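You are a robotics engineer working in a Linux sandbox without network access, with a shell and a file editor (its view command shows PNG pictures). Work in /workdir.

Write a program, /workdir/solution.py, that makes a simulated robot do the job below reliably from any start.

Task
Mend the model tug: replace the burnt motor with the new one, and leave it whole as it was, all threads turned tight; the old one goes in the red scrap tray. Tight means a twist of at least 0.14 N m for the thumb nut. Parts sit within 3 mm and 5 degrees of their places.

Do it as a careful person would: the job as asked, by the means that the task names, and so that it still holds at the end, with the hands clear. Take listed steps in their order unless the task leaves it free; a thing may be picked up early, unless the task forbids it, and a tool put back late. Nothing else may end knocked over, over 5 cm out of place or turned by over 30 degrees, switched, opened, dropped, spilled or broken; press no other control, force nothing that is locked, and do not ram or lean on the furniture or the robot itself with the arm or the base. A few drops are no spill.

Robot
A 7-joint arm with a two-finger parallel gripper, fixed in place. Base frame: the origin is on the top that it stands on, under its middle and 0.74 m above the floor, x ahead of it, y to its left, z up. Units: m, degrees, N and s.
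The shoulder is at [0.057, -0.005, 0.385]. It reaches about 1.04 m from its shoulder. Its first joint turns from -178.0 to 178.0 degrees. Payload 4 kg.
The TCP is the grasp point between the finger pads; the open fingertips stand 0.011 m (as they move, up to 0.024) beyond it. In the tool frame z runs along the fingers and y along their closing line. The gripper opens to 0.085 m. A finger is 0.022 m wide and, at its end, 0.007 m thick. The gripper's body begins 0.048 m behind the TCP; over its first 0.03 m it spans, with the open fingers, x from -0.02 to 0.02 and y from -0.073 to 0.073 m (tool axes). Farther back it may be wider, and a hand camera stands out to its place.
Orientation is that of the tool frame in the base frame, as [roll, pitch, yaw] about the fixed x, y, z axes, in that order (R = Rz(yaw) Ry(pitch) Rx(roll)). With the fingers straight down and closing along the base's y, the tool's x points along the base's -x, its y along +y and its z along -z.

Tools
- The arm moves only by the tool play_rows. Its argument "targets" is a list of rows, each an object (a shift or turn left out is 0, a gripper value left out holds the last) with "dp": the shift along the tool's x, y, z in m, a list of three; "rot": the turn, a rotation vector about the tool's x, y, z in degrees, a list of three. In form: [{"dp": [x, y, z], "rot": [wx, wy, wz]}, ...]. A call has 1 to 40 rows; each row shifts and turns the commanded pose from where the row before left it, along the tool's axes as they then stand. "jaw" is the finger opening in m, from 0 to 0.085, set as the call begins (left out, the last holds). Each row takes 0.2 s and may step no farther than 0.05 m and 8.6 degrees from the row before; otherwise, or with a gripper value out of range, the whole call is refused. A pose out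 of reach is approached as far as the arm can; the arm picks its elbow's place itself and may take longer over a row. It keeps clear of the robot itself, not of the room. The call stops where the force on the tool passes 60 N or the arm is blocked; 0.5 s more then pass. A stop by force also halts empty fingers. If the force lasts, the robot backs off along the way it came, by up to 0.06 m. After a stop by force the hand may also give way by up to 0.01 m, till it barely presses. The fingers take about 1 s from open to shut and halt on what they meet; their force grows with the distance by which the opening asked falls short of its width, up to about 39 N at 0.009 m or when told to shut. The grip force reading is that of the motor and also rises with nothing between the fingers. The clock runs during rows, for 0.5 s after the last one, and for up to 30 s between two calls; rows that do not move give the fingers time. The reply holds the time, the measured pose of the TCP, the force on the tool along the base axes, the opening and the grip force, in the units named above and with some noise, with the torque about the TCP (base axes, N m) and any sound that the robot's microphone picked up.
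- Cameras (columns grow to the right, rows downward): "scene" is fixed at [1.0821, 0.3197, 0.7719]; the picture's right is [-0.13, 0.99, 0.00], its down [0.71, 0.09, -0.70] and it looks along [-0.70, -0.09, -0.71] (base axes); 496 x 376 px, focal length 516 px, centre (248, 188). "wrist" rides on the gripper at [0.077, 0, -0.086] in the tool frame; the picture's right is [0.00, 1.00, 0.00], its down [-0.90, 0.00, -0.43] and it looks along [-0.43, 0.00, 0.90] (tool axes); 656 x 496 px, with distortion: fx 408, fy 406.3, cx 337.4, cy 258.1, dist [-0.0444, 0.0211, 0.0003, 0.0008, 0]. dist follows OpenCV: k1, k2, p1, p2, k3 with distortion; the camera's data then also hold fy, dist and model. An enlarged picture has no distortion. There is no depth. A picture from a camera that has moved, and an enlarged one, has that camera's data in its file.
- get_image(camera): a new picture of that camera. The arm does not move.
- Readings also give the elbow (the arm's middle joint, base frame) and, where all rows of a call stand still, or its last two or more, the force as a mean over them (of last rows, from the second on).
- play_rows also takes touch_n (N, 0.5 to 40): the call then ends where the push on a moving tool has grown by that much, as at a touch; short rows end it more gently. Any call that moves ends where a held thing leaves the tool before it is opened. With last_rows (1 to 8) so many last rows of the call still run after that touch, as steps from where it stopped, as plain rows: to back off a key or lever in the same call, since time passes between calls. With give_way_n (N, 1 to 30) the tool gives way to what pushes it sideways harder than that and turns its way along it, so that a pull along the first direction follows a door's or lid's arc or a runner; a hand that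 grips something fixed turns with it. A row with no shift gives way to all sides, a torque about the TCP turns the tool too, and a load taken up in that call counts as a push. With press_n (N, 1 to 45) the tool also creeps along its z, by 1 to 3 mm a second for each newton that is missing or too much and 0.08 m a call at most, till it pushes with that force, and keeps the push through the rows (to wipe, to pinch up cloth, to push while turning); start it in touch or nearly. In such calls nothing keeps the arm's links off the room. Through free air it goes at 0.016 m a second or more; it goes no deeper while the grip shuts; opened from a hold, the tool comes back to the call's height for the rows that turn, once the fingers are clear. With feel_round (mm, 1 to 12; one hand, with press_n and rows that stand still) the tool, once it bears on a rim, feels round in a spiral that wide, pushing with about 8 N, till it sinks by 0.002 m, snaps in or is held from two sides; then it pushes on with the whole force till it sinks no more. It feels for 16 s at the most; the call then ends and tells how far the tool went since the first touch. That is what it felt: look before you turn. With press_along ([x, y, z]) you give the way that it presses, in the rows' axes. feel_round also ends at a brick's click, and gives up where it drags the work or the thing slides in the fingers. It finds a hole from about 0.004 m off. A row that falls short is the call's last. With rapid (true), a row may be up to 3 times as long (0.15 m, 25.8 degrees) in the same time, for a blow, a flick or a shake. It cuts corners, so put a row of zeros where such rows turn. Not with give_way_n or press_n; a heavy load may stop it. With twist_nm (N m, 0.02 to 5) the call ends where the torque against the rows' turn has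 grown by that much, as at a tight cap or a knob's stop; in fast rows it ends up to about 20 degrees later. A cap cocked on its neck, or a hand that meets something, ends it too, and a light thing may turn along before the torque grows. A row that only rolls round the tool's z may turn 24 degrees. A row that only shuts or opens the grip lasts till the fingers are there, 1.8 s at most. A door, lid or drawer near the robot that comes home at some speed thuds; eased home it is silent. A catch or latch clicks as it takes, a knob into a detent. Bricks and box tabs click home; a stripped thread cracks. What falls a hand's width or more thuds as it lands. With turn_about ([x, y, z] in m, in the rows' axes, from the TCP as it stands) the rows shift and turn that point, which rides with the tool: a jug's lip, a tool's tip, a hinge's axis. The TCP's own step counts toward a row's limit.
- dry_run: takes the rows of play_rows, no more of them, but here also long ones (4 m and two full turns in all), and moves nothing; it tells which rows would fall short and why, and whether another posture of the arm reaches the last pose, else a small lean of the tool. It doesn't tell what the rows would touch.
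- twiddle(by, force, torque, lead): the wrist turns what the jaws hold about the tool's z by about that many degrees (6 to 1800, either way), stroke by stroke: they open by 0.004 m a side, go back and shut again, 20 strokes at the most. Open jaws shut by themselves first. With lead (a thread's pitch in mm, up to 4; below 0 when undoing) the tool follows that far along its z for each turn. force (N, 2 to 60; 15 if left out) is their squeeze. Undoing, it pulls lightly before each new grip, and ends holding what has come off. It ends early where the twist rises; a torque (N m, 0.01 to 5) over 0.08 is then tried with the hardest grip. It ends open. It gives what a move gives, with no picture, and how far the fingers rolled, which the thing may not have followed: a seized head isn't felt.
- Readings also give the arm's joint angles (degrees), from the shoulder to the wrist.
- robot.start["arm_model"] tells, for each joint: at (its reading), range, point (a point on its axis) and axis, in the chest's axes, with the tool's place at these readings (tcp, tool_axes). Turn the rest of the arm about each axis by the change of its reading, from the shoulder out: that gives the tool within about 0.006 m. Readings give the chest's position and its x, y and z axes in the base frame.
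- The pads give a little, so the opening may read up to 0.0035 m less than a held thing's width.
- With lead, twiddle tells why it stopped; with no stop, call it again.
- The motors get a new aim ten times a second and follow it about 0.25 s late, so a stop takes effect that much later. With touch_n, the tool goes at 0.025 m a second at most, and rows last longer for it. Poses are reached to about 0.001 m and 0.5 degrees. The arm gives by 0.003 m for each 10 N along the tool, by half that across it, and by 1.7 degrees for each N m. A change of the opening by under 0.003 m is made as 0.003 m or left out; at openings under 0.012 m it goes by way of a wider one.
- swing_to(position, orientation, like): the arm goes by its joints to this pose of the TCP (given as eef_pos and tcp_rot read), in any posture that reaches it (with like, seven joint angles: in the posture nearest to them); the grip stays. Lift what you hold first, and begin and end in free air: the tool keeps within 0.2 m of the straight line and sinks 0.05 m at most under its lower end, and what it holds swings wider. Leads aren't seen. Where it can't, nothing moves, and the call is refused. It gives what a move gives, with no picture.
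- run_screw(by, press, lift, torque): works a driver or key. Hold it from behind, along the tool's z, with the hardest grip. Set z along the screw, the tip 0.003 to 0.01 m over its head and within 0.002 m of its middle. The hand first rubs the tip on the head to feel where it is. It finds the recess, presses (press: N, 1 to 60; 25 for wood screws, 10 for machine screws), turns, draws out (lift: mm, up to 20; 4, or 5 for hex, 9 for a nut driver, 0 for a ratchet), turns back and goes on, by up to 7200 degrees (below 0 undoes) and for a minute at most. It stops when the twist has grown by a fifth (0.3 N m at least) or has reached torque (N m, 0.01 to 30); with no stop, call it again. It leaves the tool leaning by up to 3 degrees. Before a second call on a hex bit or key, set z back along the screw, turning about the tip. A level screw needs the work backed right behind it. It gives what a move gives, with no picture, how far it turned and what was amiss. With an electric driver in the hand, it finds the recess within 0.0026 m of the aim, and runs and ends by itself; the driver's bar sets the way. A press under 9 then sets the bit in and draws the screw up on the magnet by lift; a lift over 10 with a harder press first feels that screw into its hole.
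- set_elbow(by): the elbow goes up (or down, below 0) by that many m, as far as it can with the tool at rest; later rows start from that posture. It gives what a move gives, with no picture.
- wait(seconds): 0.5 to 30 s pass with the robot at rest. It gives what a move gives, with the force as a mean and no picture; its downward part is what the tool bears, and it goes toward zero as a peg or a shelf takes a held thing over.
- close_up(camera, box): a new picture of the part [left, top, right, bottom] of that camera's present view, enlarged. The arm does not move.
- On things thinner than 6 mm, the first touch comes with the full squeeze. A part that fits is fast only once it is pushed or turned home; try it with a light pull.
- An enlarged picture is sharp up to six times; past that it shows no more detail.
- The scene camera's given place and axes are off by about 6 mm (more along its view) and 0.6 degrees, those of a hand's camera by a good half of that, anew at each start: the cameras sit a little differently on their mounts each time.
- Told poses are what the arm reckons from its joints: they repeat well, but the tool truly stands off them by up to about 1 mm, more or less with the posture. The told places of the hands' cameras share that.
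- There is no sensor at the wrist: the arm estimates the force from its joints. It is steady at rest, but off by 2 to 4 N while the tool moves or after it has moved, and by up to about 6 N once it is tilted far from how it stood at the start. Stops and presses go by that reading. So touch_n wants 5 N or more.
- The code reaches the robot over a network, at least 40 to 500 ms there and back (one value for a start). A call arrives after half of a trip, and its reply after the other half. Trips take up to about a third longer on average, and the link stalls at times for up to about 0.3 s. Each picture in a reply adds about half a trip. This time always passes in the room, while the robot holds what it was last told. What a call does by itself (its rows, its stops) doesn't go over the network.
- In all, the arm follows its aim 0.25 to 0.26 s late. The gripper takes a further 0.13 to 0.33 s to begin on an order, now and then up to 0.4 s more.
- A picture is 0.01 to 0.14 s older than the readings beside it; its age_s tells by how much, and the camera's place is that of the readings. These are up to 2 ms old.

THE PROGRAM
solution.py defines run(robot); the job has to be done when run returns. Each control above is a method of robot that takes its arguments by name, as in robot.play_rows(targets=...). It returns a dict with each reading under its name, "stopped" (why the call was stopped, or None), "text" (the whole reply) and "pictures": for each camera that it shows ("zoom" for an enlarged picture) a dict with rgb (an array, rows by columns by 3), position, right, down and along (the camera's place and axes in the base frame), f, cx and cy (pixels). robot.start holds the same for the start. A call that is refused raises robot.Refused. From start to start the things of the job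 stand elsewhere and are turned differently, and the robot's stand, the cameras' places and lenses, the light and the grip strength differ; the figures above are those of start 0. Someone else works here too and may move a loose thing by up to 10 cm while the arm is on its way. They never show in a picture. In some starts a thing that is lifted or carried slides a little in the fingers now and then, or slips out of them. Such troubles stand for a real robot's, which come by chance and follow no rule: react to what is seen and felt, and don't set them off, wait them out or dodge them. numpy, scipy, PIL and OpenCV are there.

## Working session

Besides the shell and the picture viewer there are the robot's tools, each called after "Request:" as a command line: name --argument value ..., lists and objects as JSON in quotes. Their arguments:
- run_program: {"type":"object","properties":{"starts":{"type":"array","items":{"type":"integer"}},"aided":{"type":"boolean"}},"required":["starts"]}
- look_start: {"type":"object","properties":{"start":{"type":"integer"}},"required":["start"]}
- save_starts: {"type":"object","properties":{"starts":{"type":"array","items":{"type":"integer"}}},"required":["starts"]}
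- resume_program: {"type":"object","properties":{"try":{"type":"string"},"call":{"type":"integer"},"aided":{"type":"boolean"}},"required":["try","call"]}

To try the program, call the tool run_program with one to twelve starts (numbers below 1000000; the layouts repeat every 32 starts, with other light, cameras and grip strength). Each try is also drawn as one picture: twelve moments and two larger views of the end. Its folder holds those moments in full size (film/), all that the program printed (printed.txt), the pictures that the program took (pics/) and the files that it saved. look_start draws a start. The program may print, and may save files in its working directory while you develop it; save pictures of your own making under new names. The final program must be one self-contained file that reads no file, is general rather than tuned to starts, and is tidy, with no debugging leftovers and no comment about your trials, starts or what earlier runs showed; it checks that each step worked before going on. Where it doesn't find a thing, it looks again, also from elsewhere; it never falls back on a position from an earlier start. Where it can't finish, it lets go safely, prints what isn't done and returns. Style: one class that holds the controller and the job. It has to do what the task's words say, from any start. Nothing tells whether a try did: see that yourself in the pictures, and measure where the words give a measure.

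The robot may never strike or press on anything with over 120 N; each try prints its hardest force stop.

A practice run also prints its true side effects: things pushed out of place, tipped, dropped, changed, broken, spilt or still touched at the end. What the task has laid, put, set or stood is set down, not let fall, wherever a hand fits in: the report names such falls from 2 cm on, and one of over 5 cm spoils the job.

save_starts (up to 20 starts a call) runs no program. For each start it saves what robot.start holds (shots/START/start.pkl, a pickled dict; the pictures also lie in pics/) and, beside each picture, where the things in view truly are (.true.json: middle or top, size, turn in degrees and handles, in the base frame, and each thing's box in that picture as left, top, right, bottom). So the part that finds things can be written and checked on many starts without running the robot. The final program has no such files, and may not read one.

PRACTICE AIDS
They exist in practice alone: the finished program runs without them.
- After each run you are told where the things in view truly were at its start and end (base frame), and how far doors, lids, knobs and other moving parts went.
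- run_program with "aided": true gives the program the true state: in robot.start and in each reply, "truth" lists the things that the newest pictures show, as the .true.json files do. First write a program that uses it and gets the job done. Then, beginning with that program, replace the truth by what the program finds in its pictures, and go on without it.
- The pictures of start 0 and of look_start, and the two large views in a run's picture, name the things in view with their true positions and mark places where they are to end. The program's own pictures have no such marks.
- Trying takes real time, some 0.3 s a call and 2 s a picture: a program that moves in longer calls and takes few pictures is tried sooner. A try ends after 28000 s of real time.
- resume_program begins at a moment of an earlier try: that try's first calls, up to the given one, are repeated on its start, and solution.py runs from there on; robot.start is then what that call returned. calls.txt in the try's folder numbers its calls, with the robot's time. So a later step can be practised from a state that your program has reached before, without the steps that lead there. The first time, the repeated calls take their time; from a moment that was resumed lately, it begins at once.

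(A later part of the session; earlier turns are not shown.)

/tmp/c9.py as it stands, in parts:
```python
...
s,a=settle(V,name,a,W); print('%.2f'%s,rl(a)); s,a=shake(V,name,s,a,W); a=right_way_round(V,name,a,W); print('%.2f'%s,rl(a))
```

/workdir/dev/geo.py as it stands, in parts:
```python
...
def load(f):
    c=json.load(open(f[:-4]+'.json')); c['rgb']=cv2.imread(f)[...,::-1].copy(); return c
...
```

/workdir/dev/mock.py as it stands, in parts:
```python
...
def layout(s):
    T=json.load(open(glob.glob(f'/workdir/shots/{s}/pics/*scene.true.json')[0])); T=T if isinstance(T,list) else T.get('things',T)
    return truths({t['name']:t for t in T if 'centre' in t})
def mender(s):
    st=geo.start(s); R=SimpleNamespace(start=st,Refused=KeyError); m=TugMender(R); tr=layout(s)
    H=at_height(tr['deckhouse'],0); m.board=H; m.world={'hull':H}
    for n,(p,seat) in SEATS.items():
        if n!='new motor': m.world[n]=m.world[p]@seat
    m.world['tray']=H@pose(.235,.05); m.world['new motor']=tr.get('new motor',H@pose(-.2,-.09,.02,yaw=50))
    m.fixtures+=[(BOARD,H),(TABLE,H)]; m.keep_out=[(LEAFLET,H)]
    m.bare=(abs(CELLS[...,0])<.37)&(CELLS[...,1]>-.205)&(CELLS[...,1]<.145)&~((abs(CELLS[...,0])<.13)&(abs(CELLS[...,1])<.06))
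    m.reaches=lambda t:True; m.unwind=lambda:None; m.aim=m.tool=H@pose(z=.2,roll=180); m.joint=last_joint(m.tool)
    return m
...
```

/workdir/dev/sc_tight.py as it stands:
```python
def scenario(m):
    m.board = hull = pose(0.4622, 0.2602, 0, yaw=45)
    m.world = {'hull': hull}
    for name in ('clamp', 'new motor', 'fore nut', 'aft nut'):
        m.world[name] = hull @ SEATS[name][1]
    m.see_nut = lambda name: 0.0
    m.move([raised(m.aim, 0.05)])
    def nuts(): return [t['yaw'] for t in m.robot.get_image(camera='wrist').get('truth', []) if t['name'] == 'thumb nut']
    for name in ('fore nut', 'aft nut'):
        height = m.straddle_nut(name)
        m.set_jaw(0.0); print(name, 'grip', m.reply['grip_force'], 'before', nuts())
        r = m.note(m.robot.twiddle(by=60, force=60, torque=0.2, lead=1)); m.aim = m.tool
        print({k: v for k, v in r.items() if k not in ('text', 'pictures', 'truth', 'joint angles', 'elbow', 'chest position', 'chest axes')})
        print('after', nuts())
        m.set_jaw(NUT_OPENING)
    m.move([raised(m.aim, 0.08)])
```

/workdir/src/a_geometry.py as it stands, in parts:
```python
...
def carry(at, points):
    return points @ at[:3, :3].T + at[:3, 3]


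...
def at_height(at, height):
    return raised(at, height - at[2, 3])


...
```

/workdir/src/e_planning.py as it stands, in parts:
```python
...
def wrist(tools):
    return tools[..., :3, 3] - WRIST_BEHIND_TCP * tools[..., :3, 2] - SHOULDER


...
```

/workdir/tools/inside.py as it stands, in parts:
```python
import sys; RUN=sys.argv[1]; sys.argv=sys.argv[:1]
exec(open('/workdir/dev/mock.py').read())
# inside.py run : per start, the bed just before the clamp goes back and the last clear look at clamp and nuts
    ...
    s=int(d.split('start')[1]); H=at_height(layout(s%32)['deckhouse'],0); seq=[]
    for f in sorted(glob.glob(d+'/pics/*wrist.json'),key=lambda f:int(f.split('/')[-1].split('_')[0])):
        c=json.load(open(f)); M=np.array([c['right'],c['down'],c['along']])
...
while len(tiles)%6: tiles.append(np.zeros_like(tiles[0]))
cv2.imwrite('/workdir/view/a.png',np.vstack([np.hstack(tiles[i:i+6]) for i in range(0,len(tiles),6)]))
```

```bash
cd /workdir && cat > tools/studs.py <<'EOF'
import sys; D=sys.argv[1]; a,b=map(int,sys.argv[2:4]); X=float(sys.argv[4]); sys.argv=sys.argv[:1]
exec(open('/workdir/dev/mock.py').read())
# studs.py dir first last side(+1 fore, -1 aft, 0 both)
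s=int(D.split('start')[1]); H=at_height(layout(s%32)['deckhouse'],0); tiles=[]
for f in sorted(glob.glob(D+'/pics/*wrist.json'),key=lambda f:int(f.split('/')[-1].split('_')[0])):
    n=int(f.split('/')[-1].split('_')[0])
    if not a<=n<=b: continue
    c=json.load(open(f)); M=np.array([c['right'],c['down'],c['along']])
    q=(carry(H,np.array([.04*X,.013*X,.11]))-c['position'])@M.T; u=q[:2]/q[2]*c['f']+(c['cx'],c['cy'])
    im=cv2.imread(f[:-4]+'png'); h=int((0.03 if X else 0.07)*408/q[2])
    t=cv2.resize(cv2.getRectSubPix(im,(2*h,2*h),tuple(map(float,u))),(320,320),interpolation=cv2.INTER_CUBIC)
    cv2.putText(t,'#%d'%n,(3,16),0,0.55,(255,0,255),2); tiles.append(t)
while len(tiles)%5: tiles.append(np.zeros_like(tiles[0]))
cv2.imwrite('/workdir/view/a.png',np.vstack([np.hstack(tiles[i:i+5]) for i in range(0,len(tiles),5)]))
EOF
python tools/studs.py runs/056_start1025 451 719 1; sed -n 385,480p runs/056_start1025/calls.txt | tr '\n' ';'
```

```text
385 759.5 s get_image;386 760.9 s play_rows;387 763.3 s play_rows;388 764.3 s play_rows;389 765.3 s play_rows;390 766.4 s play_rows;391 768.6 s play_rows;392 768.9 s get_image;393 771.3 s play_rows;394 772.9 s play_rows;395 775.5 s play_rows;396 775.7 s get_image;397 777.5 s play_rows;398 778.5 s play_rows;399 779.5 s play_rows;400 780.7 s play_rows;401 780.9 s get_image;402 782.7 s play_rows;403 783.7 s play_rows;404 784.9 s play_rows;405 787.7 s play_rows;406 789.1 s play_rows;407 790.1 s play_rows;408 790.4 s get_image;409 791.6 s dry_run;410 793.2 s play_rows;411 794.2 s play_rows;412 794.6 s get_image;413 796.2 s play_rows;414 797.2 s play_rows;415 798.2 s play_rows;416 800.4 s play_rows;417 801.4 s play_rows;418 802.5 s play_rows;419 803.5 s play_rows;420 805.1 s play_rows;421 805.4 s get_image;422 807.7 s play_rows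;423 808.9 s play_rows;424 810.4 s play_rows;425 810.7 s get_image;426 812.4 s play_rows;427 813.4 s play_rows;428 814.4 s play_rows;429 815.6 s play_rows;430 815.9 s get_image;431 817.6 s play_rows;432 818.7 s play_rows;433 819.7 s play_rows;434 821.4 s play_rows;435 822.9 s play_rows;436 824.0 s play_rows;437 824.3 s get_image;438 826.7 s play_rows;439 827.7 s play_rows;440 828.1 s get_image;441 829.7 s play_rows;442 832.1 s play_rows;443 832.5 s dry_run;444 833.6 s play_rows;445 835.4 s play_rows;446 836.4 s play_rows;447 836.7 s get_image;448 838.4 s play_rows;449 839.5 s play_rows;450 840.4 s play_rows;451 842.7 s play_rows;452 843.7 s play_rows;453 844.7 s play_rows;454 845.6 s play_rows;455 847.3 s play_rows;456 847.6 s get_image;457 850.0 s play_rows;458 851.3 s play_rows;459 852.7 s play_rows;460 853.0 s get_image;461 854.6 s play_rows;462 855.6 s play_rows;463 856.6 s play_rows;464 858.0 s play_rows;465 858.4 s get_image;466 860.0 s play_rows;467 861.0 s play_rows;468 862.0 s play_rows;469 863.9 s play_rows;470 865.5 s play_rows;471 866.5 s play_rows;472 866.9 s get_image;473 868.8 s play_rows;474 869.9 s play_rows;475 870.2 s get_image;476 871.8 s play_rows;477 873.8 s play_rows;478 877.6 s play_rows;479 877.9 s get_image;480 879.5 s play_rows;
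```

View /workdir/view/a.png

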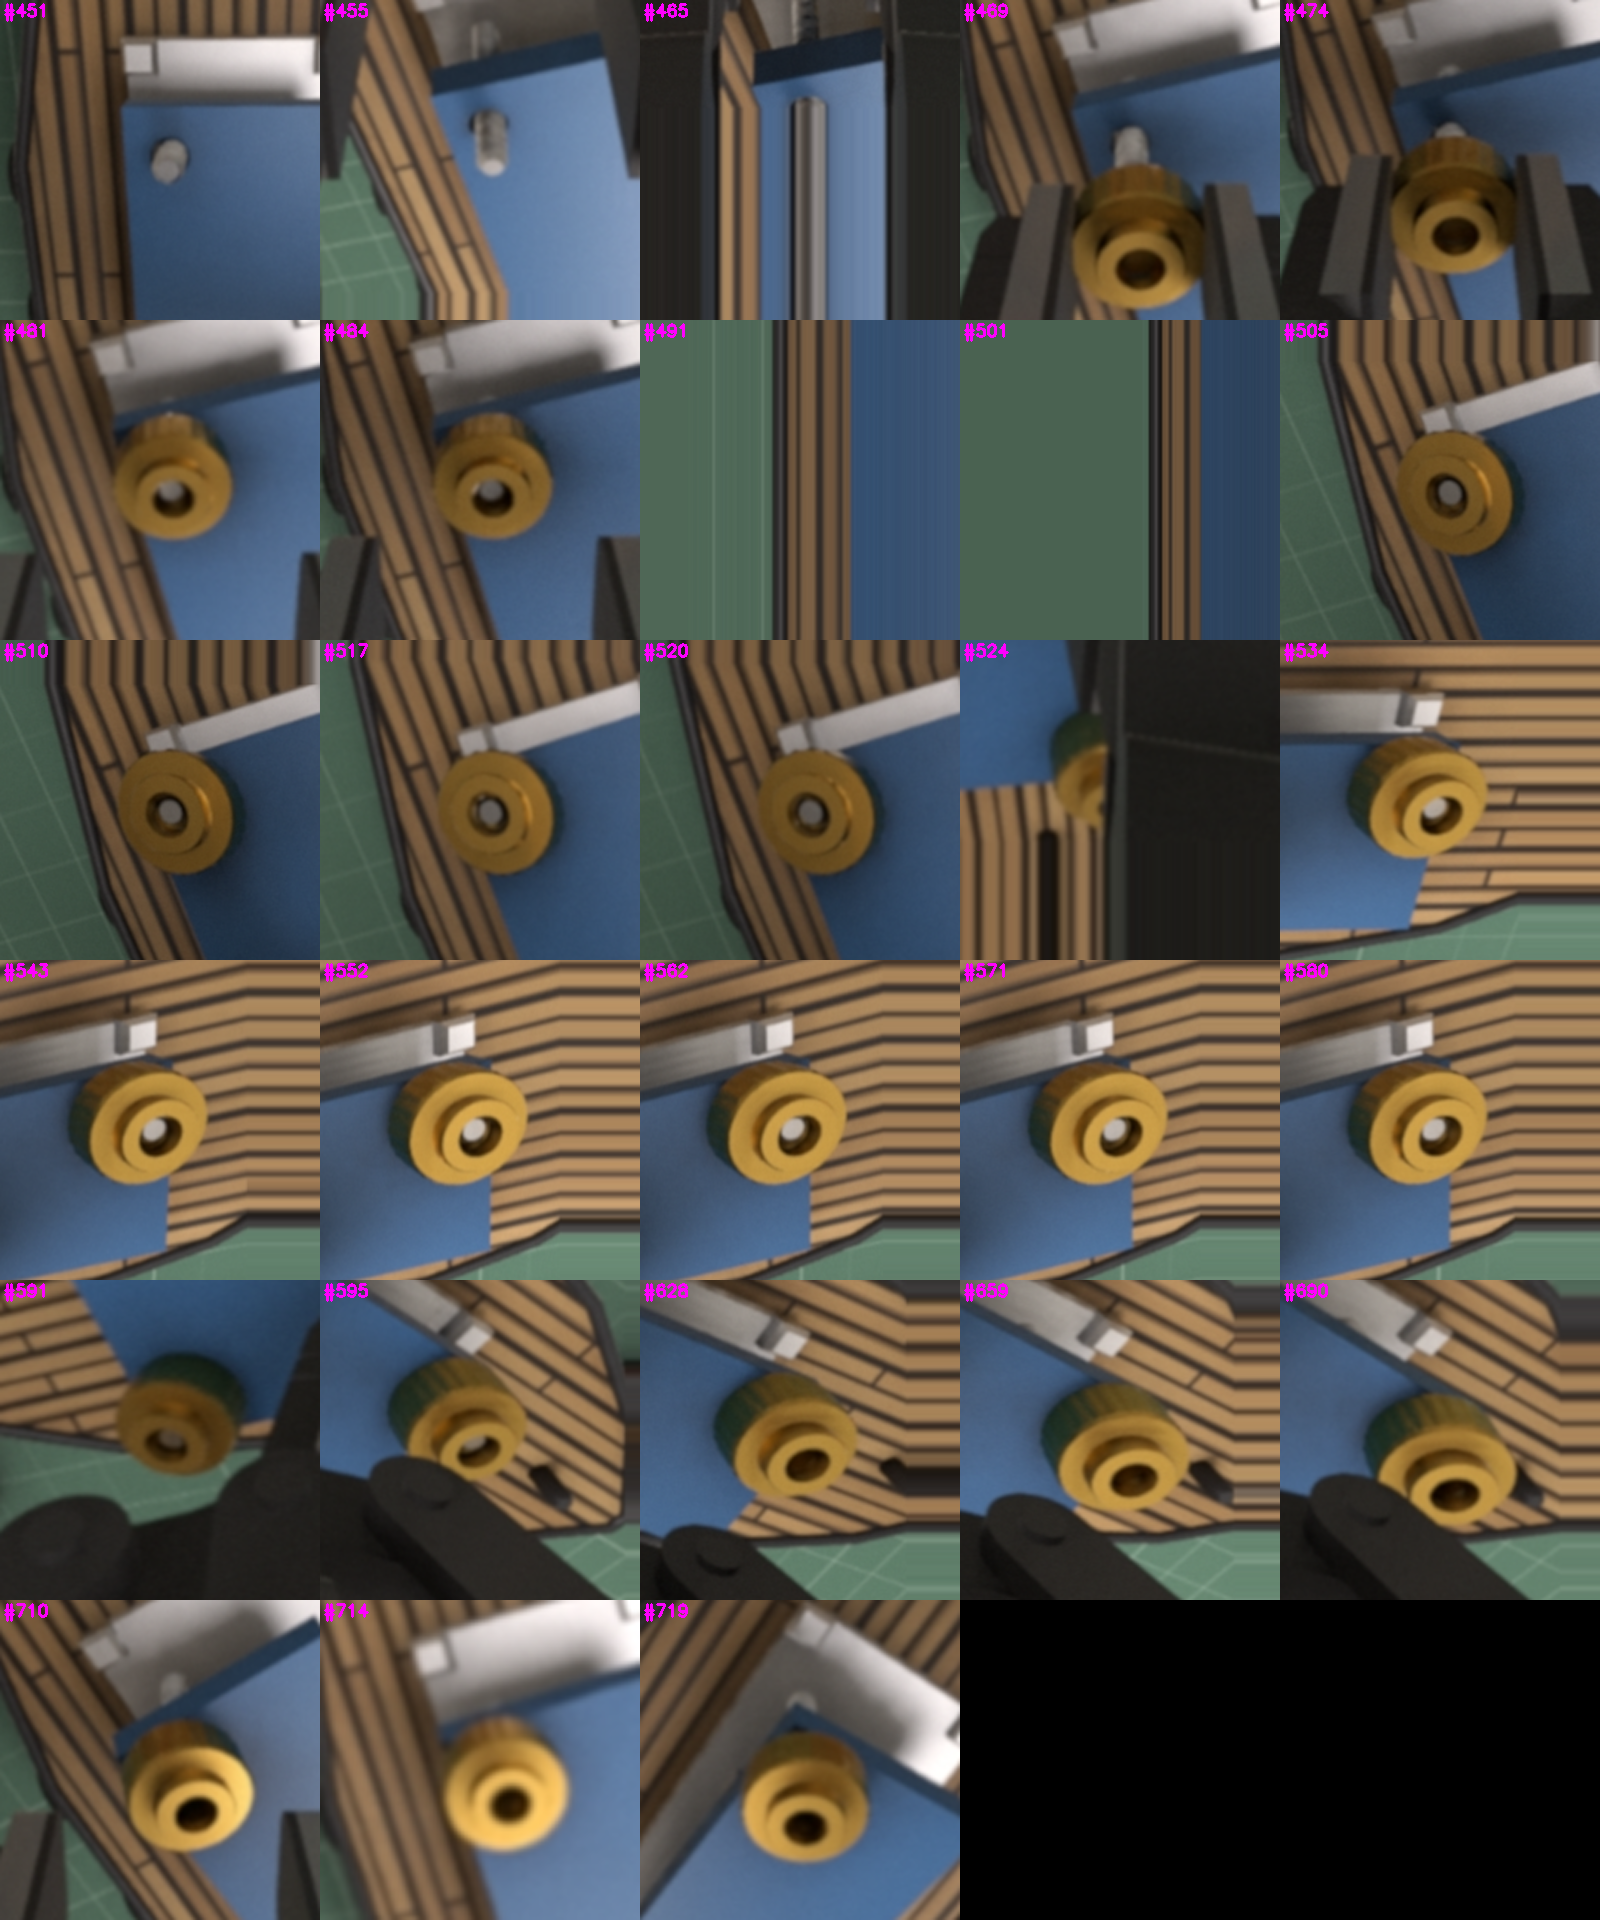

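```bash
cd /workdir && sed -n 1258,1440p solution.py; sed -n 366,384p solution.py; sed -n 828,853p solution.py; sed -n 1046,1060p solution.py
```

```text
    def plan(self, name, where):
        """The easiest move that the arm can make: (grip, the thing to put it on, pose on that), or None.

        It leads to the goal, or else to a spot on the mat with a way on; what is held may go to any spot.
        """
        self.unwind()
        for goals in [(where, None), ("mat", where)] * bool(where) + [("mat", None)] * bool(self.held):
            move = self.easiest_move(name, self.things()[name], self.held and self.grip(), *goals, ask_arm=True)
            if move:
                return move
        if self.held:
            raise RuntimeError(f"there is no room to set the {name} down")
        return None

    def easiest_move(self, name, at, hold, where, then=None, ask_arm=False):
        """The easiest move for which the hand has room, from a pose and any grip or a given hold, or None.

        If a later goal is named, the thing has to get on to that from its place, or at least be set more upright.
        """
        places = self.places(name, at, where)
        grips = [hold] if hold else grips_for(name, at) if places else []
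        if not (places and grips):
            return None
        poses = np.array([self.placed(parent, place) for _, parent, place in places])
        starts = np.array([at @ grip.at for grip in grips])
        ends = poses[:, None] @ np.array([inverse(grip.twin) @ grip.at for grip in grips])
        rolls = self.roll_now() if hold else last_joint(starts)
        costs, drops = placing_costs(name, poses, grips, ends, rolls, where == "seat")
        costs += np.add.outer([cost for cost, *_ in places], [grip.cost for grip in grips])
        costs += 0 if hold else strain(starts, 66) + self.aversion(starts)
        can_pick = cache(lambda index: hold or self.access(name, at, grips[index], slanting=True))
        can_stay = cache(lambda goal: where == "seat" or self.fits(name, poses[goal]))
        leads_on = cache(lambda goal: not then or any(self.easiest_move(name, poses[goal], None, later)
                                                      for later in (then, "more upright")))
        left, dead_ends, refusals = np.isfinite(costs), np.zeros(len(poses), bool), 0
        pairs = (divmod(flat, len(grips)) for flat in np.argsort(costs, None)[:left.sum()])
        for goal, index in islice(((goal, index) for goal, index in pairs
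                                   if left[goal, index] and can_pick(index) and can_stay(goal)), 2000):
            grip, (_, parent, place) = grips[index], places[goal]
            if refusals > 25 or not self.access(name, poses[goal] @ inverse(grip.twin), grip, drops[goal, index]):
                continue
            if not leads_on(goal):
                dead_ends[goal], same_face = True, poses[:, 2, :3] @ poses[goal, 2, :3] > 0.9
                left[dead_ends | same_face & (dead_ends[same_face].sum() >= 40)] = False
            elif not ask_arm or self.reaches([starts[index]] * (not hold) + [ends[goal, index]]):
                return grip, parent, place @ inverse(grip.twin)
            else:
                end_too_far = hold or self.reaches([starts[index]])
                left &= ~(alike(ends, ends[goal, index]) if end_too_far else alike(starts, starts[index]))
                refusals += 1
        return None

    def grip(self):
        return SimpleNamespace(at=inverse(self.load[self.held]), twin=np.eye(4), width=self.width, cost=0.0)

    def placed(self, parent, place):
        return self.world[parent] @ place if parent else place

    def aversion(self, tools):
        """Extra cost of grips like those that have failed."""
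        failures = sum(alike(tools, other) for other in self.shunned)
        return np.where(failures < 3, 15 * failures, np.inf)

    def access(self, name, at, grip, drop=0.0, slanting=False):
        """How the hand gets to a thing at a pose and away: (its opening, the way out), or None.

        The way out is straight up or else, if it may be slanting, back along the fingers or flatter still.
        """
        others = self.obstacles(name)
        things = others | {other: at @ place for other, place in self.group(name).items()}
        tool = raised(at @ grip.at, drop)
        if not self.has_room([(hand_shapes(round(grip.width / MM))[1], tool)], others, MM):
            return None
        for way in [UP] + [-tool[:3, 2], unit(-tool[:3, 2] * (1, 1, 0.3))] * slanting:
            shifts = [way * share * RETREAT for share in (0, 0.15, 0.35, 0.65, 1)]
            shifts += [shifts[-1] + UP * height for height in (0.04, 0.08) if way is not UP]
            load = [(PARTS[name].form, shifted(at, shift)) for shift in shifts[2:]]
            if at[2, 3] > DECK_TOP or self.riders(name) or self.has_room(load, others, 2 * MM, wary=False):
                for opening in np.minimum(grip.width + np.array([0.016, 0.008]), 0.085):
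                    hand = hand_shapes(round(opening / MM))[1]
                    if self.has_room([(hand, shifted(tool, shift)) for shift in shifts], things, MM):
                        return opening, way
        return None

    def fits(self, name, at):
        return self.has_room([(PARTS[name].form, raised(at, 3 * MM))], self.obstacles(name), 2 * MM, wary=False)

    def obstacles(self, name):
        """All that is in the way of a thing; what is missing may still be where it was."""
        things = self.world | {other: last @ place for last, group in self.missing.values()
                               for other, place in group.items()}
        return {other: at for other, at in things.items() if other not in self.group(name)}

    def has_room(self, shapes, things, margin, wary=True):
        obstacles = [(PARTS[name].form, at) for name, at in things.items()] + self.fixtures + self.keep_out * wary
        return all(gap(*placed, *obstacle, margin) >= margin for placed in shapes for obstacle in obstacles)

    def reaches(self, tools):
        """Asks the arm whether it gets to some poses in turn, each from above."""
        path, joint = [self.aim], self.joint
        for tool in tools:
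            path += between(path[-1], raised(tool, 0.08), joint, 6) + [tool, raised(tool, 0.08)]
            joint = last_joint(tool)
        try:
            return "would fall short" not in self.robot.dry_run(targets=rows_along(self.aim, path[1:], 1.0, 170))
        except self.robot.Refused:
            return False

    def pick(self, name, grip):
        """Grips a thing and draws it out of where it sits."""
        planned = self.world[name] @ grip.at
        opening, way = self.access(name, self.world[name], grip, slanting=True)
        hover = way * (self.headroom(name, planned, grip.width) if way is UP else RETREAT)
        self.shunned.append(planned)
        self.travel(shifted(planned, hover), opening)
        view = self.look()
        if name in self.riders("hull"):
            self.follow("hull", view)
        self.follow(name, view)
        tool = self.world[name] @ grip.at
        if distance(tool, planned) > 4 * MM or turn_between(tool, planned) > 6:
            raise InterruptedError(f"the {name} has moved")
        self.align(shifted(tool, hover))
        if self.lower(tool, (10, 10), way=way) > 1.5 * MM:
            self.move([shifted(tool, hover)])
            self.lose(name)
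            raise InterruptedError(f"the fingers met something beside the {name}")
        self.align(tool)
        self.set_jaw(0.0)
        if abs(self.opening - grip.width) > 5 * MM:
            self.set_jaw(opening)
            self.move([shifted(tool, hover)])
            self.lose(name)
            raise InterruptedError(f"the fingers did not close on the {name}")
        score, at = track(self.look(), name, self.world[name], self.world)
        if score > SURE:
            self.relocate(name, at)
        self.take_up(name)
        if self.lift(UP * 0.015 if way is UP else hover, 3 * MM, 14):
            self.lower(tool, (14,), way=way)
            self.let_go(opening)
            self.move([shifted(tool, hover)])
            raise InterruptedError(f"the {name} does not come up")
        self.shunned.pop()

    def put(self, name, parent, place):
        """Lines the held thing up, sets it down by feel, lets go and sees where it stands."""
        seated = parent == SEATS[name][0] and distance(place, SEATS[name][1]) < 0.01
        stations = np.multiply(STATIONS[name] if seated else (25,), MM)

        def tool(height):
            return raised(self.placed(parent, place), height) @ inverse(self.load[name])

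        self.travel(tool(stations[0]))
        for height in stations:
            if self.lower(tool(height), (8, 8)) > 2 * MM:
                raise InterruptedError(f"the {name} met something on its way in")
            view = self.look()
            if parent and in_sight(view, parent, self.things()) > 0.2:
                self.follow(parent, view)
            if not self.follow_load(view) and seated:
                raise InterruptedError(f"the {name} can't be made out between the fingers")
            self.align(tool(height), 3 if seated else 1)
        floor = height_range(name, self.placed(parent, place))[0]
        drop = max(0.0, floor - lowest_tip(tool(0), self.width))
        short = self.lower(tool(drop), (8, 20) if seated else (7, 7), 0.004)
        if short > (1.8 if seated else 5) * MM:
            self.bare &= np.linalg.norm(carry(self.board, CELLS) - tool(0)[:3, 3], axis=-1) > 0.05
            raise InterruptedError(f"the {name} stops {short / MM:.0f} mm short of its place")
        access = self.access(name, self.placed(parent, place), self.grip(), drop + MM)
        self.let_go(access[0] if access else self.width + 0.008)
        self.relocate(name, self.placed(parent, place))
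        self.move([raised(self.aim, self.headroom(name, self.aim, self.width))])
        view = self.look()
        if parent:
            self.follow(parent, view)
        for other in self.group(name):
            self.follow(other, view)
        if not (parent or self.riders(name)):
            self.relocate(name, right_way_round([view], name, self.world[name], self.world))

    def drag(self, name):
        """Draws a thing that can't be gripped into the open, under the shut fingertips; tells if there was a way."""
            prism(circle(3.85, corners=16), -7.1, 7.1)], 2, "brass", ROUND, [(0, 0), (0, 180), (0, 90), (0, 48)],
           [(1, 21, (0, 0, 2), (6, 3, 0), 0), (2, 14, (0, 0, 0), (5,), 60)])
PARTS = {
    "hull": part(hull_solids(), 5, "wood"),
    "tray": part(tray_solids(), 4, "red", EITHER_END),
    "deckhouse": part(deckhouse_solids(), 4, "white", rests=ANY_FACE, turns=(0, 180), pinches=[
        (1, 58, (0, 0, 13), (9,), 0), (1, 58, (42, 0, 0), (9,), 30), (1, 58, (-42, 0, 0), (9,), 30),
        (1, 58, (0, 0, 23), (3,), 60), (2, 51, (0, 15, 0), (9,), 30), (2, 51, (0, -15, 0), (9,), 30),
        (2, 51, (-52, 0, 0), (6,), 40), (2, 51, (56, 0, 0), (6,), 40)]),
    "wheelhouse": part(wheelhouse_solids(), 3, "brown", rests=ANY_FACE, turns=(0, 90, 180, 270), pinches=[
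        (1, 44, (0, 0, 10), (8,), 0), (0, 46, (0, 0, 10), (8,), 0), (2, 40, (0, 0, 2.5), (8,), 30)]),
    "funnel": part(funnel_solids(), 2.5, "yellow", ROUND, [(0, 0), (0, 180), (0, 90)], [
        (1, 27, (0, 0, 4), (8, 4), 0), (1, 27, (0, 0, -6), (8, 4), 10)]),
    "clamp": part([box(-50, 50, -22, 22, -3.95, 3.95, "blue"),
                   *[prism(circle(3.6, x, y, 16), -4.05, 4.05) for x, y in STUDS.values()]], 3, "blue",
                  EITHER_END, [(0, 0), (180, 0), (90, 0), (0, 90)], [
        (1, 44, (0, 0, 0), (2.5,), 0), (1, 44, (25, 0, 0), (2.5,), 25), (1, 44, (-25, 0, 0), (2.5,), 25),
        (2, 8, (0, 0, 0), (5,), 30)]),
    "fore nut": NUT,


def track(view, name, at, world):
    """Fits a thing that should be about where it was: (likeness, pose)."""
    thing, others = PARTS[name], blockers(world, name)
    slid = best(sweep(view, thing.form, turned(at, yaw), others, 0.015)
                for yaw in ((0,) if thing.twins is ROUND else range(-12, 13, 3)))[1]
    found = [refit([view], name, start, world, ON_LEVEL, WIDE) for start in (at, slid)]
    at = best(found)[1]
    if thing.pinches:
        score, other = settle([view], name, at, world)
        return best(found + [(score - 0.02, other)])
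    # One edge of a rail is easily taken for the other.
    return best(found + [refit([view], name, shifted(at, (x, y, 0)), world, ON_LEVEL)
                         for x, y in circle(3 * MM, corners=6)])


def track_held(view, name, at, world):
    """Fits a thing between the pads, where it may have slid: (likeness, pose)."""
    stayed = refit([view], name, at, world, (0, 0.3, 0, 0, 0, 0.3), axes=view.tool)
    starts = [shifted(at, view.tool[:3, :3] @ (x * MM, 0, z * MM))
              for x, z in ((0, 0), (2.5, 2), (5, 5), (-2.5, -2), (-5, -4), (0, 8))]
    score, slid = best(refit([view], name, start, world, BETWEEN_PADS, WIDE, view.tool) for start in starts)
    return best([stayed, (score - 0.03, slid)])


    return spots


# ---------------------------------------------------------------- the robot and its job

RETREAT = 0.07
PITCH = 1.0 * MM
THREAD = 6.0 * MM
STROKE = 315
NUT_WIDTH, NUT_OPENING = 21 * MM, 33 * MM
# Heights over its seat (mm) at which a part is lined up; the last is just clear of what it goes onto.
STATIONS = {"deckhouse": (60, 13), "wheelhouse": (22, 12), "funnel": (23, 13), "clamp": (32, 22),
            "new motor": (25, 15), "fore nut": (18, 8), "aft nut": (18, 8)}
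# Half the length, half the width and the range of heights of the room on top of a thing.
DECKS = {"hull": (0.14, 0.05, 0.06, 0.2), "deckhouse": (0.064, 0.029, 0.025, 0.055)}
```

```bash
cd /workdir && python tools/studs.py runs/056_start1034 330 520 1; cp view/a.png view/b.png; cat runs/056_start1034/printed.txt; grep -c . runs/056_start1034/calls.txt
```

```text
Trying again: the fore nut is not on its stud.
Trying again: the aft nut has moved.
The tug is mended.
606Traceback (most recent call last):
  File "/workdir/tools/studs.py", line 11, in <module>
    t=cv2.resize(cv2.getRectSubPix(im,(2*h,2*h),tuple(map(float,u))),(320,320),interpolation=cv2.INTER_CUBIC)
                 ~~~~~~~~~~~~~~~~~^^^^^^^^^^^^^^^^^^^^^^^^^^^^^^^^^^
cv2.error: OpenCV(4.12.0) /io/opencv/modules/core/src/matrix.cpp:246: error: (-215:Assertion failed) s >= 0 in function 'setSize'
```

View /workdir/view/b.png

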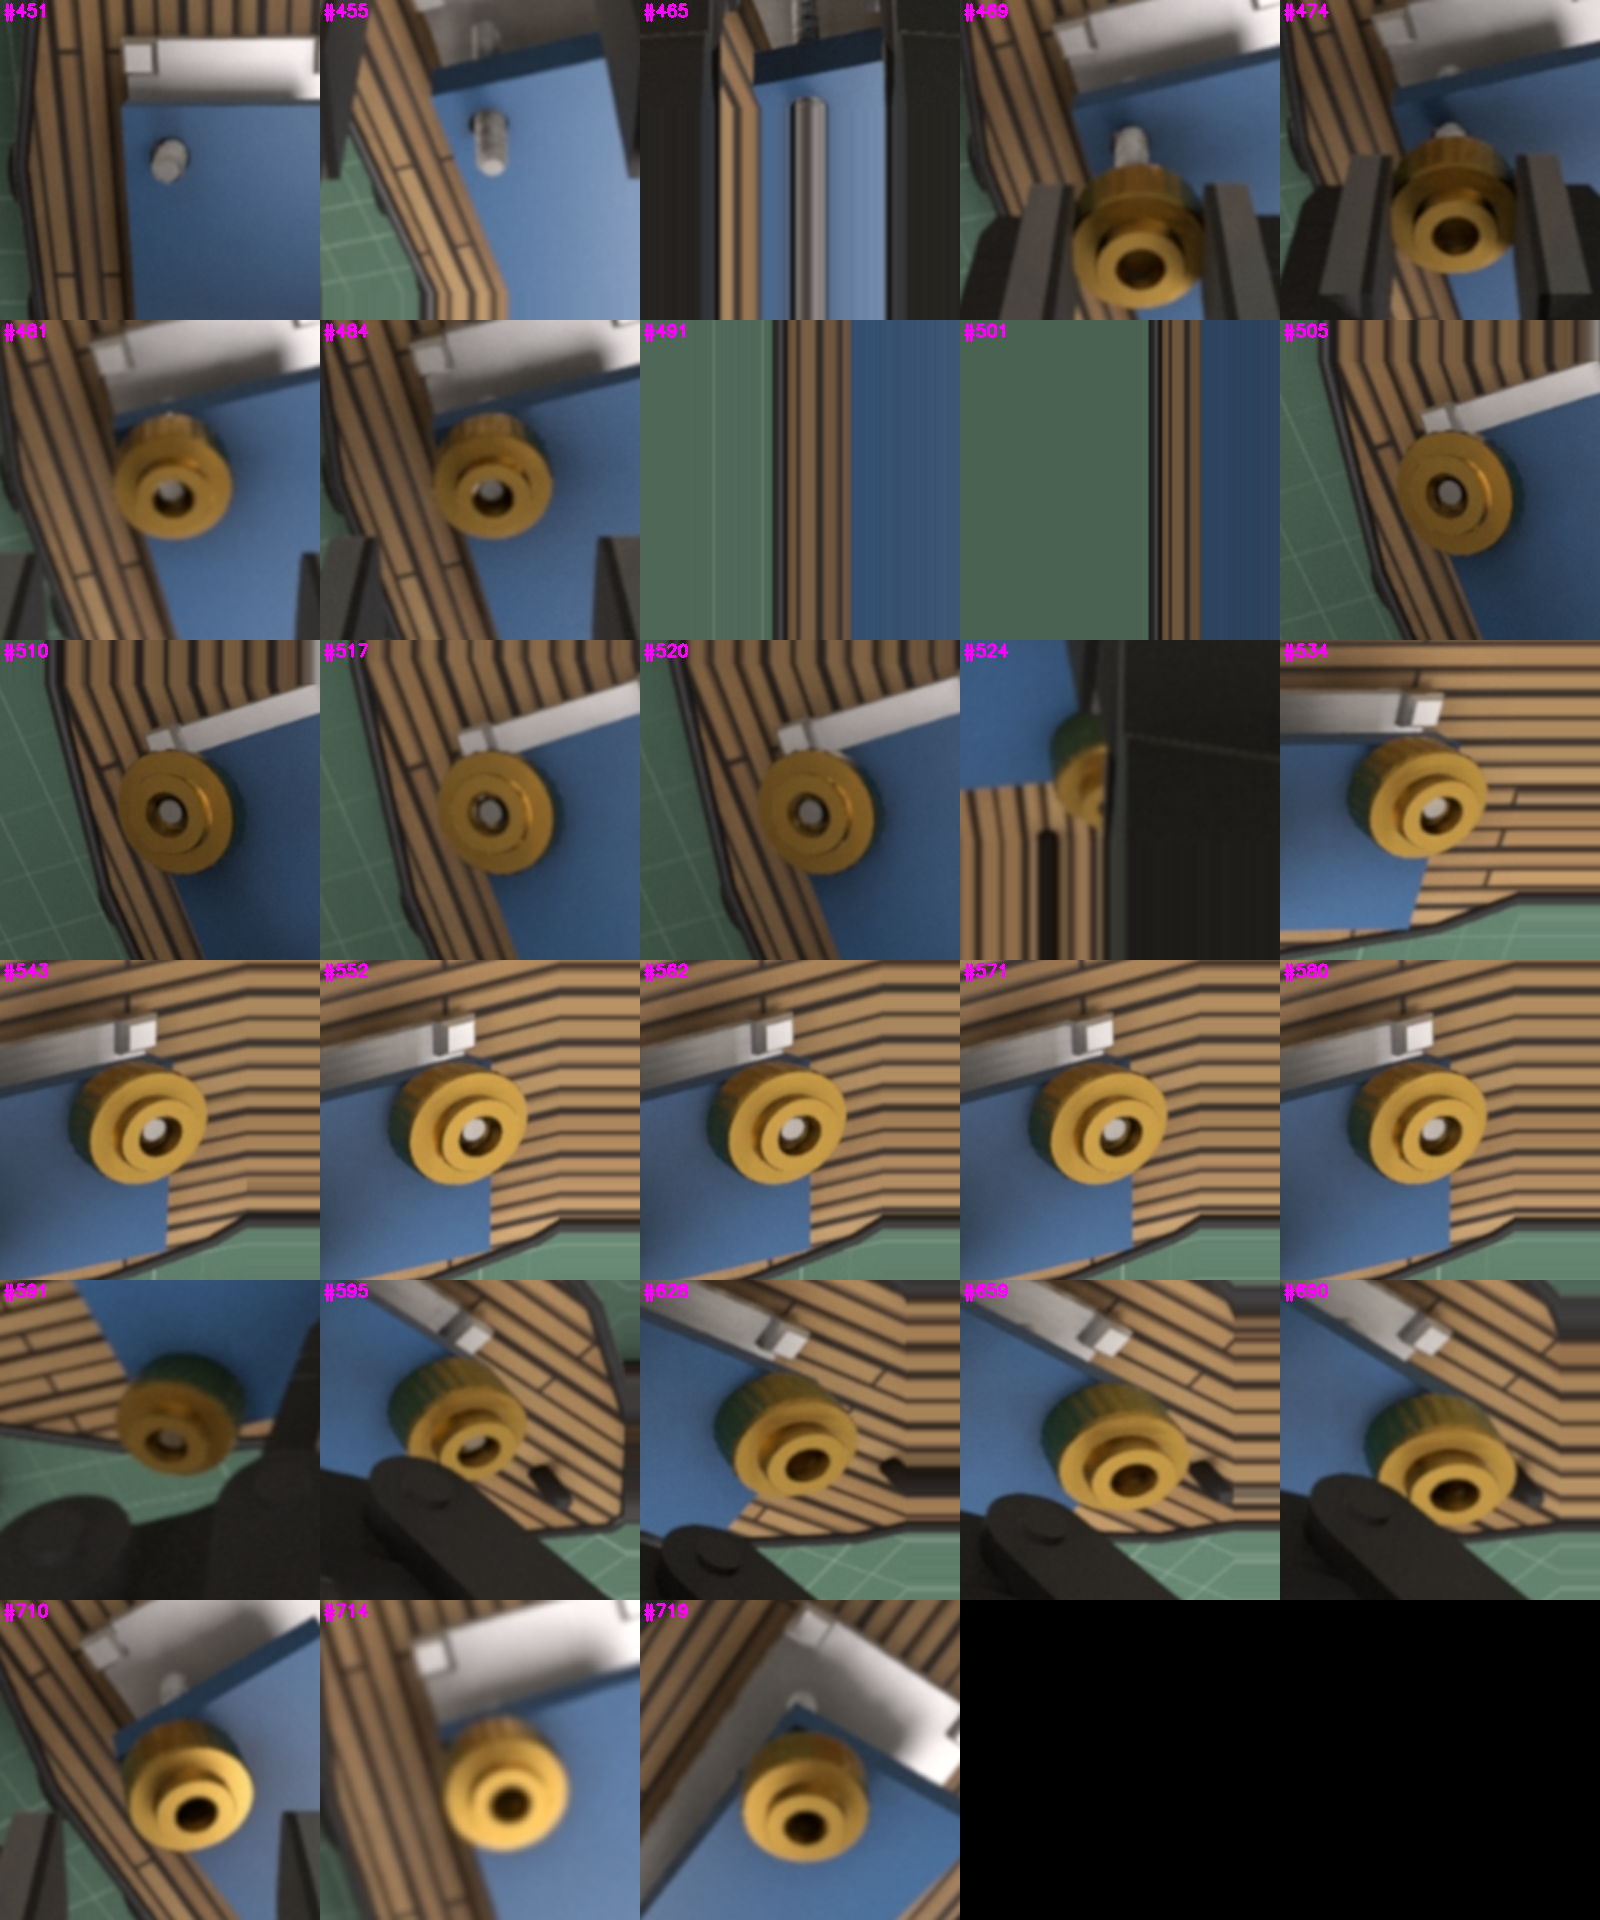

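```bash
cd /workdir && sed -n 360,368p solution.py; cat dev/base.py | head -40; cat dev/t_replay.py | head -40; sed -n 480,560p runs/056_start1025/calls.txt | tr '\n' ';'; cat runs/056_start1025/pics/474_wrist.json
```

```text
ROUND = [pose(yaw=yaw) for yaw in range(0, 360, 15)]
EITHER_END = [pose(), pose(yaw=180)]
ANY_FACE = [(0, 0), (180, 0), (90, 0), (-90, 0), (0, 90), (0, -90)]
NUT = part([prism(circle(11), -2.7, 7, "polished"), prism(circle(6.75, corners=20), -7, -2.6, "polished"),
            prism(circle(3.85, corners=16), -7.1, 7.1)], 2, "brass", ROUND, [(0, 0), (0, 180), (0, 90), (0, 48)],
           [(1, 21, (0, 0, 2), (6, 3, 0), 0), (2, 14, (0, 0, 0), (5,), 60)])
PARTS = {
import sys, pickle, time, json, glob; sys.path.insert(0,'/workdir/dev')
import geo
for f in sorted(glob.glob('/workdir/src/[a-f]_*.py')): exec(compile(open(f).read(),f,'exec'))
np.set_printoptions(precision=2, suppress=True, linewidth=170)
NAMES={'tug hull':('hull',(0,0,-0.062)),'tug deckhouse':('deckhouse',(0,0,-0.0045)),'tug wheelhouse':('wheelhouse',(0,0,-0.0025)),'yellow funnel':('funnel',(0,0,0)),'thumb nut':('fore nut',(0,0,0)),"thumb nut'":('aft nut',(0,0,0)),'blue motor clamp':('clamp',(0,0,0)),'new motor':('new motor',(0.0055,0,0)),'burnt motor':('burnt motor',(0.0055,0,0)),'red scrap tray':('tray',(0,0,-0.021))}
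def truths(tr):
    if not tr: return {}
    if isinstance(tr,list):
        d={}
        for t in tr: d[t['name']+"'"*(t['name'] in d)]=t
        tr=d
    return {m:pose(*tr[n]['centre'],yaw=tr[n]['yaw'])@pose(*off) for n,(m,off) in NAMES.items() if n in tr and 'centre' in tr[n]}
def logview(l):
    v=mkview(l); v.at=v.told@l['mount']; v.things=l['things']; v.board=l['board']; v.held=l['held']; return v
def mkview(l):
    T=np.eye(4); T[:3,:3]=l['R']; T[:3,3]=l['p']; v=develop(l['pic'],T)
    v.screens=[(hand_shapes(round(l['o']*1000))[0],T,0.0015),(ROBOT_STAND,np.eye(4),0)]; v.tag=l['tag']; v.truth=truths(l['truth']); v.o=l['o']
    return v
def draw(v,items,sc=2):
    im=cv2.resize(v.rgb[...,::-1].astype(np.uint8),None,fx=sc,fy=sc,interpolation=cv2.INTER_CUBIC)
    for form,at,others in items:
        i=seen_edges(v,form,at,others)
        for p in project(v,carry(at,form.rim[i])): cv2.circle(im,tuple(np.round(((p+0.5)*sc-0.5)*16).astype(int)),12,(255,0,255),-1,16,4)
    return im
def montage(ims,n):
    h=max(i.shape[0] for i in ims); w=max(i.shape[1] for i in ims); o=[np.pad(i,((0,h-i.shape[0]),(0,w-i.shape[1]),(0,0))) for i in ims]
    while len(o)%n: o.append(o[0]*0)
    cv2.imwrite('/workdir/view/a.png',np.vstack([np.hstack(o[i:i+n]) for i in range(0,len(o),n)]))
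def err(a,b):
    d=inverse(b)@a; return np.r_[d[:3,3]*1000,Rotation.from_matrix(d[:3,:3]).as_rotvec(degrees=True)]
def setview(e):
    l=dict(e['l']); l['pic']=dict(l['pic'])
    if l['pic']['rgb'].ndim<3: l['pic']['rgb']=cv2.imdecode(l['pic']['rgb'],1)
    v=mkview(l); v.at=v.told@e['mount']; return v
"""t_replay.py srcdir names runs... : repeats the logged track calls; least and median score, old and new"""
import sys,glob,re; A=sys.argv[1:]; sys.argv=sys.argv[:1]
exec(open('/workdir/dev/base.py').read().replace('/workdir/src/','/workdir/%s/'%A[0]))
S={}
for run in A[2:]:
    L=geo.log(run)
    for line in open(f'/workdir/runs/{run}/detail.txt'):
        m=re.match(r'\s*[\d.]+ (track|track_held) #(\d+) ([a-z ]+) \((.*?)\)\s+-> \[([\d.]+) \((.*?)\)',line)
        if not m or m[3] not in A[1].split(',') or float(m[5])<0.45: continue
        v=logview(L[int(m[2])]); P=lambda t:(lambda x:v.board@pose(*np.multiply(x[:3],MM),*x[3:]))([float(k) for k in t.replace('|',' ').split()])
        if m[3] not in v.things: continue
        s,a=globals()[m[1]](v,m[3],P(m[4]),v.things); S.setdefault(m[1]+' '+m[3],[]).append((float(m[5]),s,1000*distance(a,P(m[6]))))
        if s<0.55: print(run,m[2],m[3],m[5],'%.2f'%s)
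for k,a in S.items(): a=np.array(a); print(k,len(a),'old',np.percentile(a[:,0],[0,50]),'new',np.percentile(a[:,1],[0,50]),'moved',np.percentile(a[:,2],[50,100]))
480 879.5 s play_rows;481 880.6 s play_rows;482 882.2 s play_rows;483 883.1 s play_rows;484 888.0 s play_rows;485 889.5 s play_rows;486 890.6 s play_rows;487 894.6 s play_rows;488 894.9 s get_image;489 896.5 s play_rows;490 897.5 s play_rows;491 899.2 s play_rows;492 900.1 s play_rows;493 905.1 s play_rows;494 906.6 s play_rows;495 907.5 s play_rows;496 912.2 s play_rows;497 912.6 s get_image;498 914.2 s play_rows;499 915.2 s play_rows;500 916.8 s play_rows;501 917.8 s play_rows;502 922.8 s play_rows;503 924.2 s play_rows;504 925.2 s play_rows;505 930.1 s play_rows;506 930.4 s get_image;507 932.0 s play_rows;508 933.0 s play_rows;509 934.6 s play_rows;510 935.6 s play_rows;511 940.6 s play_rows;512 942.1 s play_rows;513 943.1 s play_rows;514 948.0 s play_rows;515 948.2 s get_image;516 949.9 s play_rows;517 950.9 s play_rows;518 952.5 s play_rows;519 953.4 s play_rows;520 958.2 s play_rows;521 959.7 s play_rows;522 960.8 s play_rows;523 965.7 s play_rows;524 966.0 s get_image;525 967.7 s play_rows;526 968.7 s play_rows;527 970.3 s play_rows;528 971.5 s play_rows;529 976.4 s play_rows;530 978.0 s play_rows;531 979.0 s play_rows;532 984.0 s play_rows;533 984.3 s get_image;534 986.0 s play_rows;535 987.0 s play_rows;536 988.6 s play_rows;537 989.6 s play_rows;538 992.7 s play_rows;539 994.3 s play_rows;540 995.3 s play_rows;541 996.3 s play_rows;542 997.5 s play_rows;543 997.8 s get_image;544 999.5 s play_rows;545 1001.7 s play_rows;546 1005.6 s play_rows;547 1005.9 s get_image;548 1007.6 s play_rows;549 1008.5 s play_rows;550 1010.1 s play_rows;551 1011.1 s play_rows;552 1012.1 s play_rows;553 1013.1 s play_rows;554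 1014.2 s play_rows;555 1015.2 s play_rows;556 1016.2 s play_rows;557 1017.2 s play_rows;558 1018.3 s play_rows;559 1019.3 s play_rows;560 1020.3 s play_rows;{"position": [0.6259, -0.1498, 0.2336], "right": [-0.2423, -0.9701, 0.0095], "down": [-0.8664, 0.2208, 0.4479], "along": [-0.4367, 0.1003, -0.894], "f": 408.0, "cx": 337.4, "cy": 258.1, "fy": 406.3, "dist": [-0.0444, 0.0211, 0.0003, 0.0008, 0], "model": "radial", "age_s": 0.037}
```

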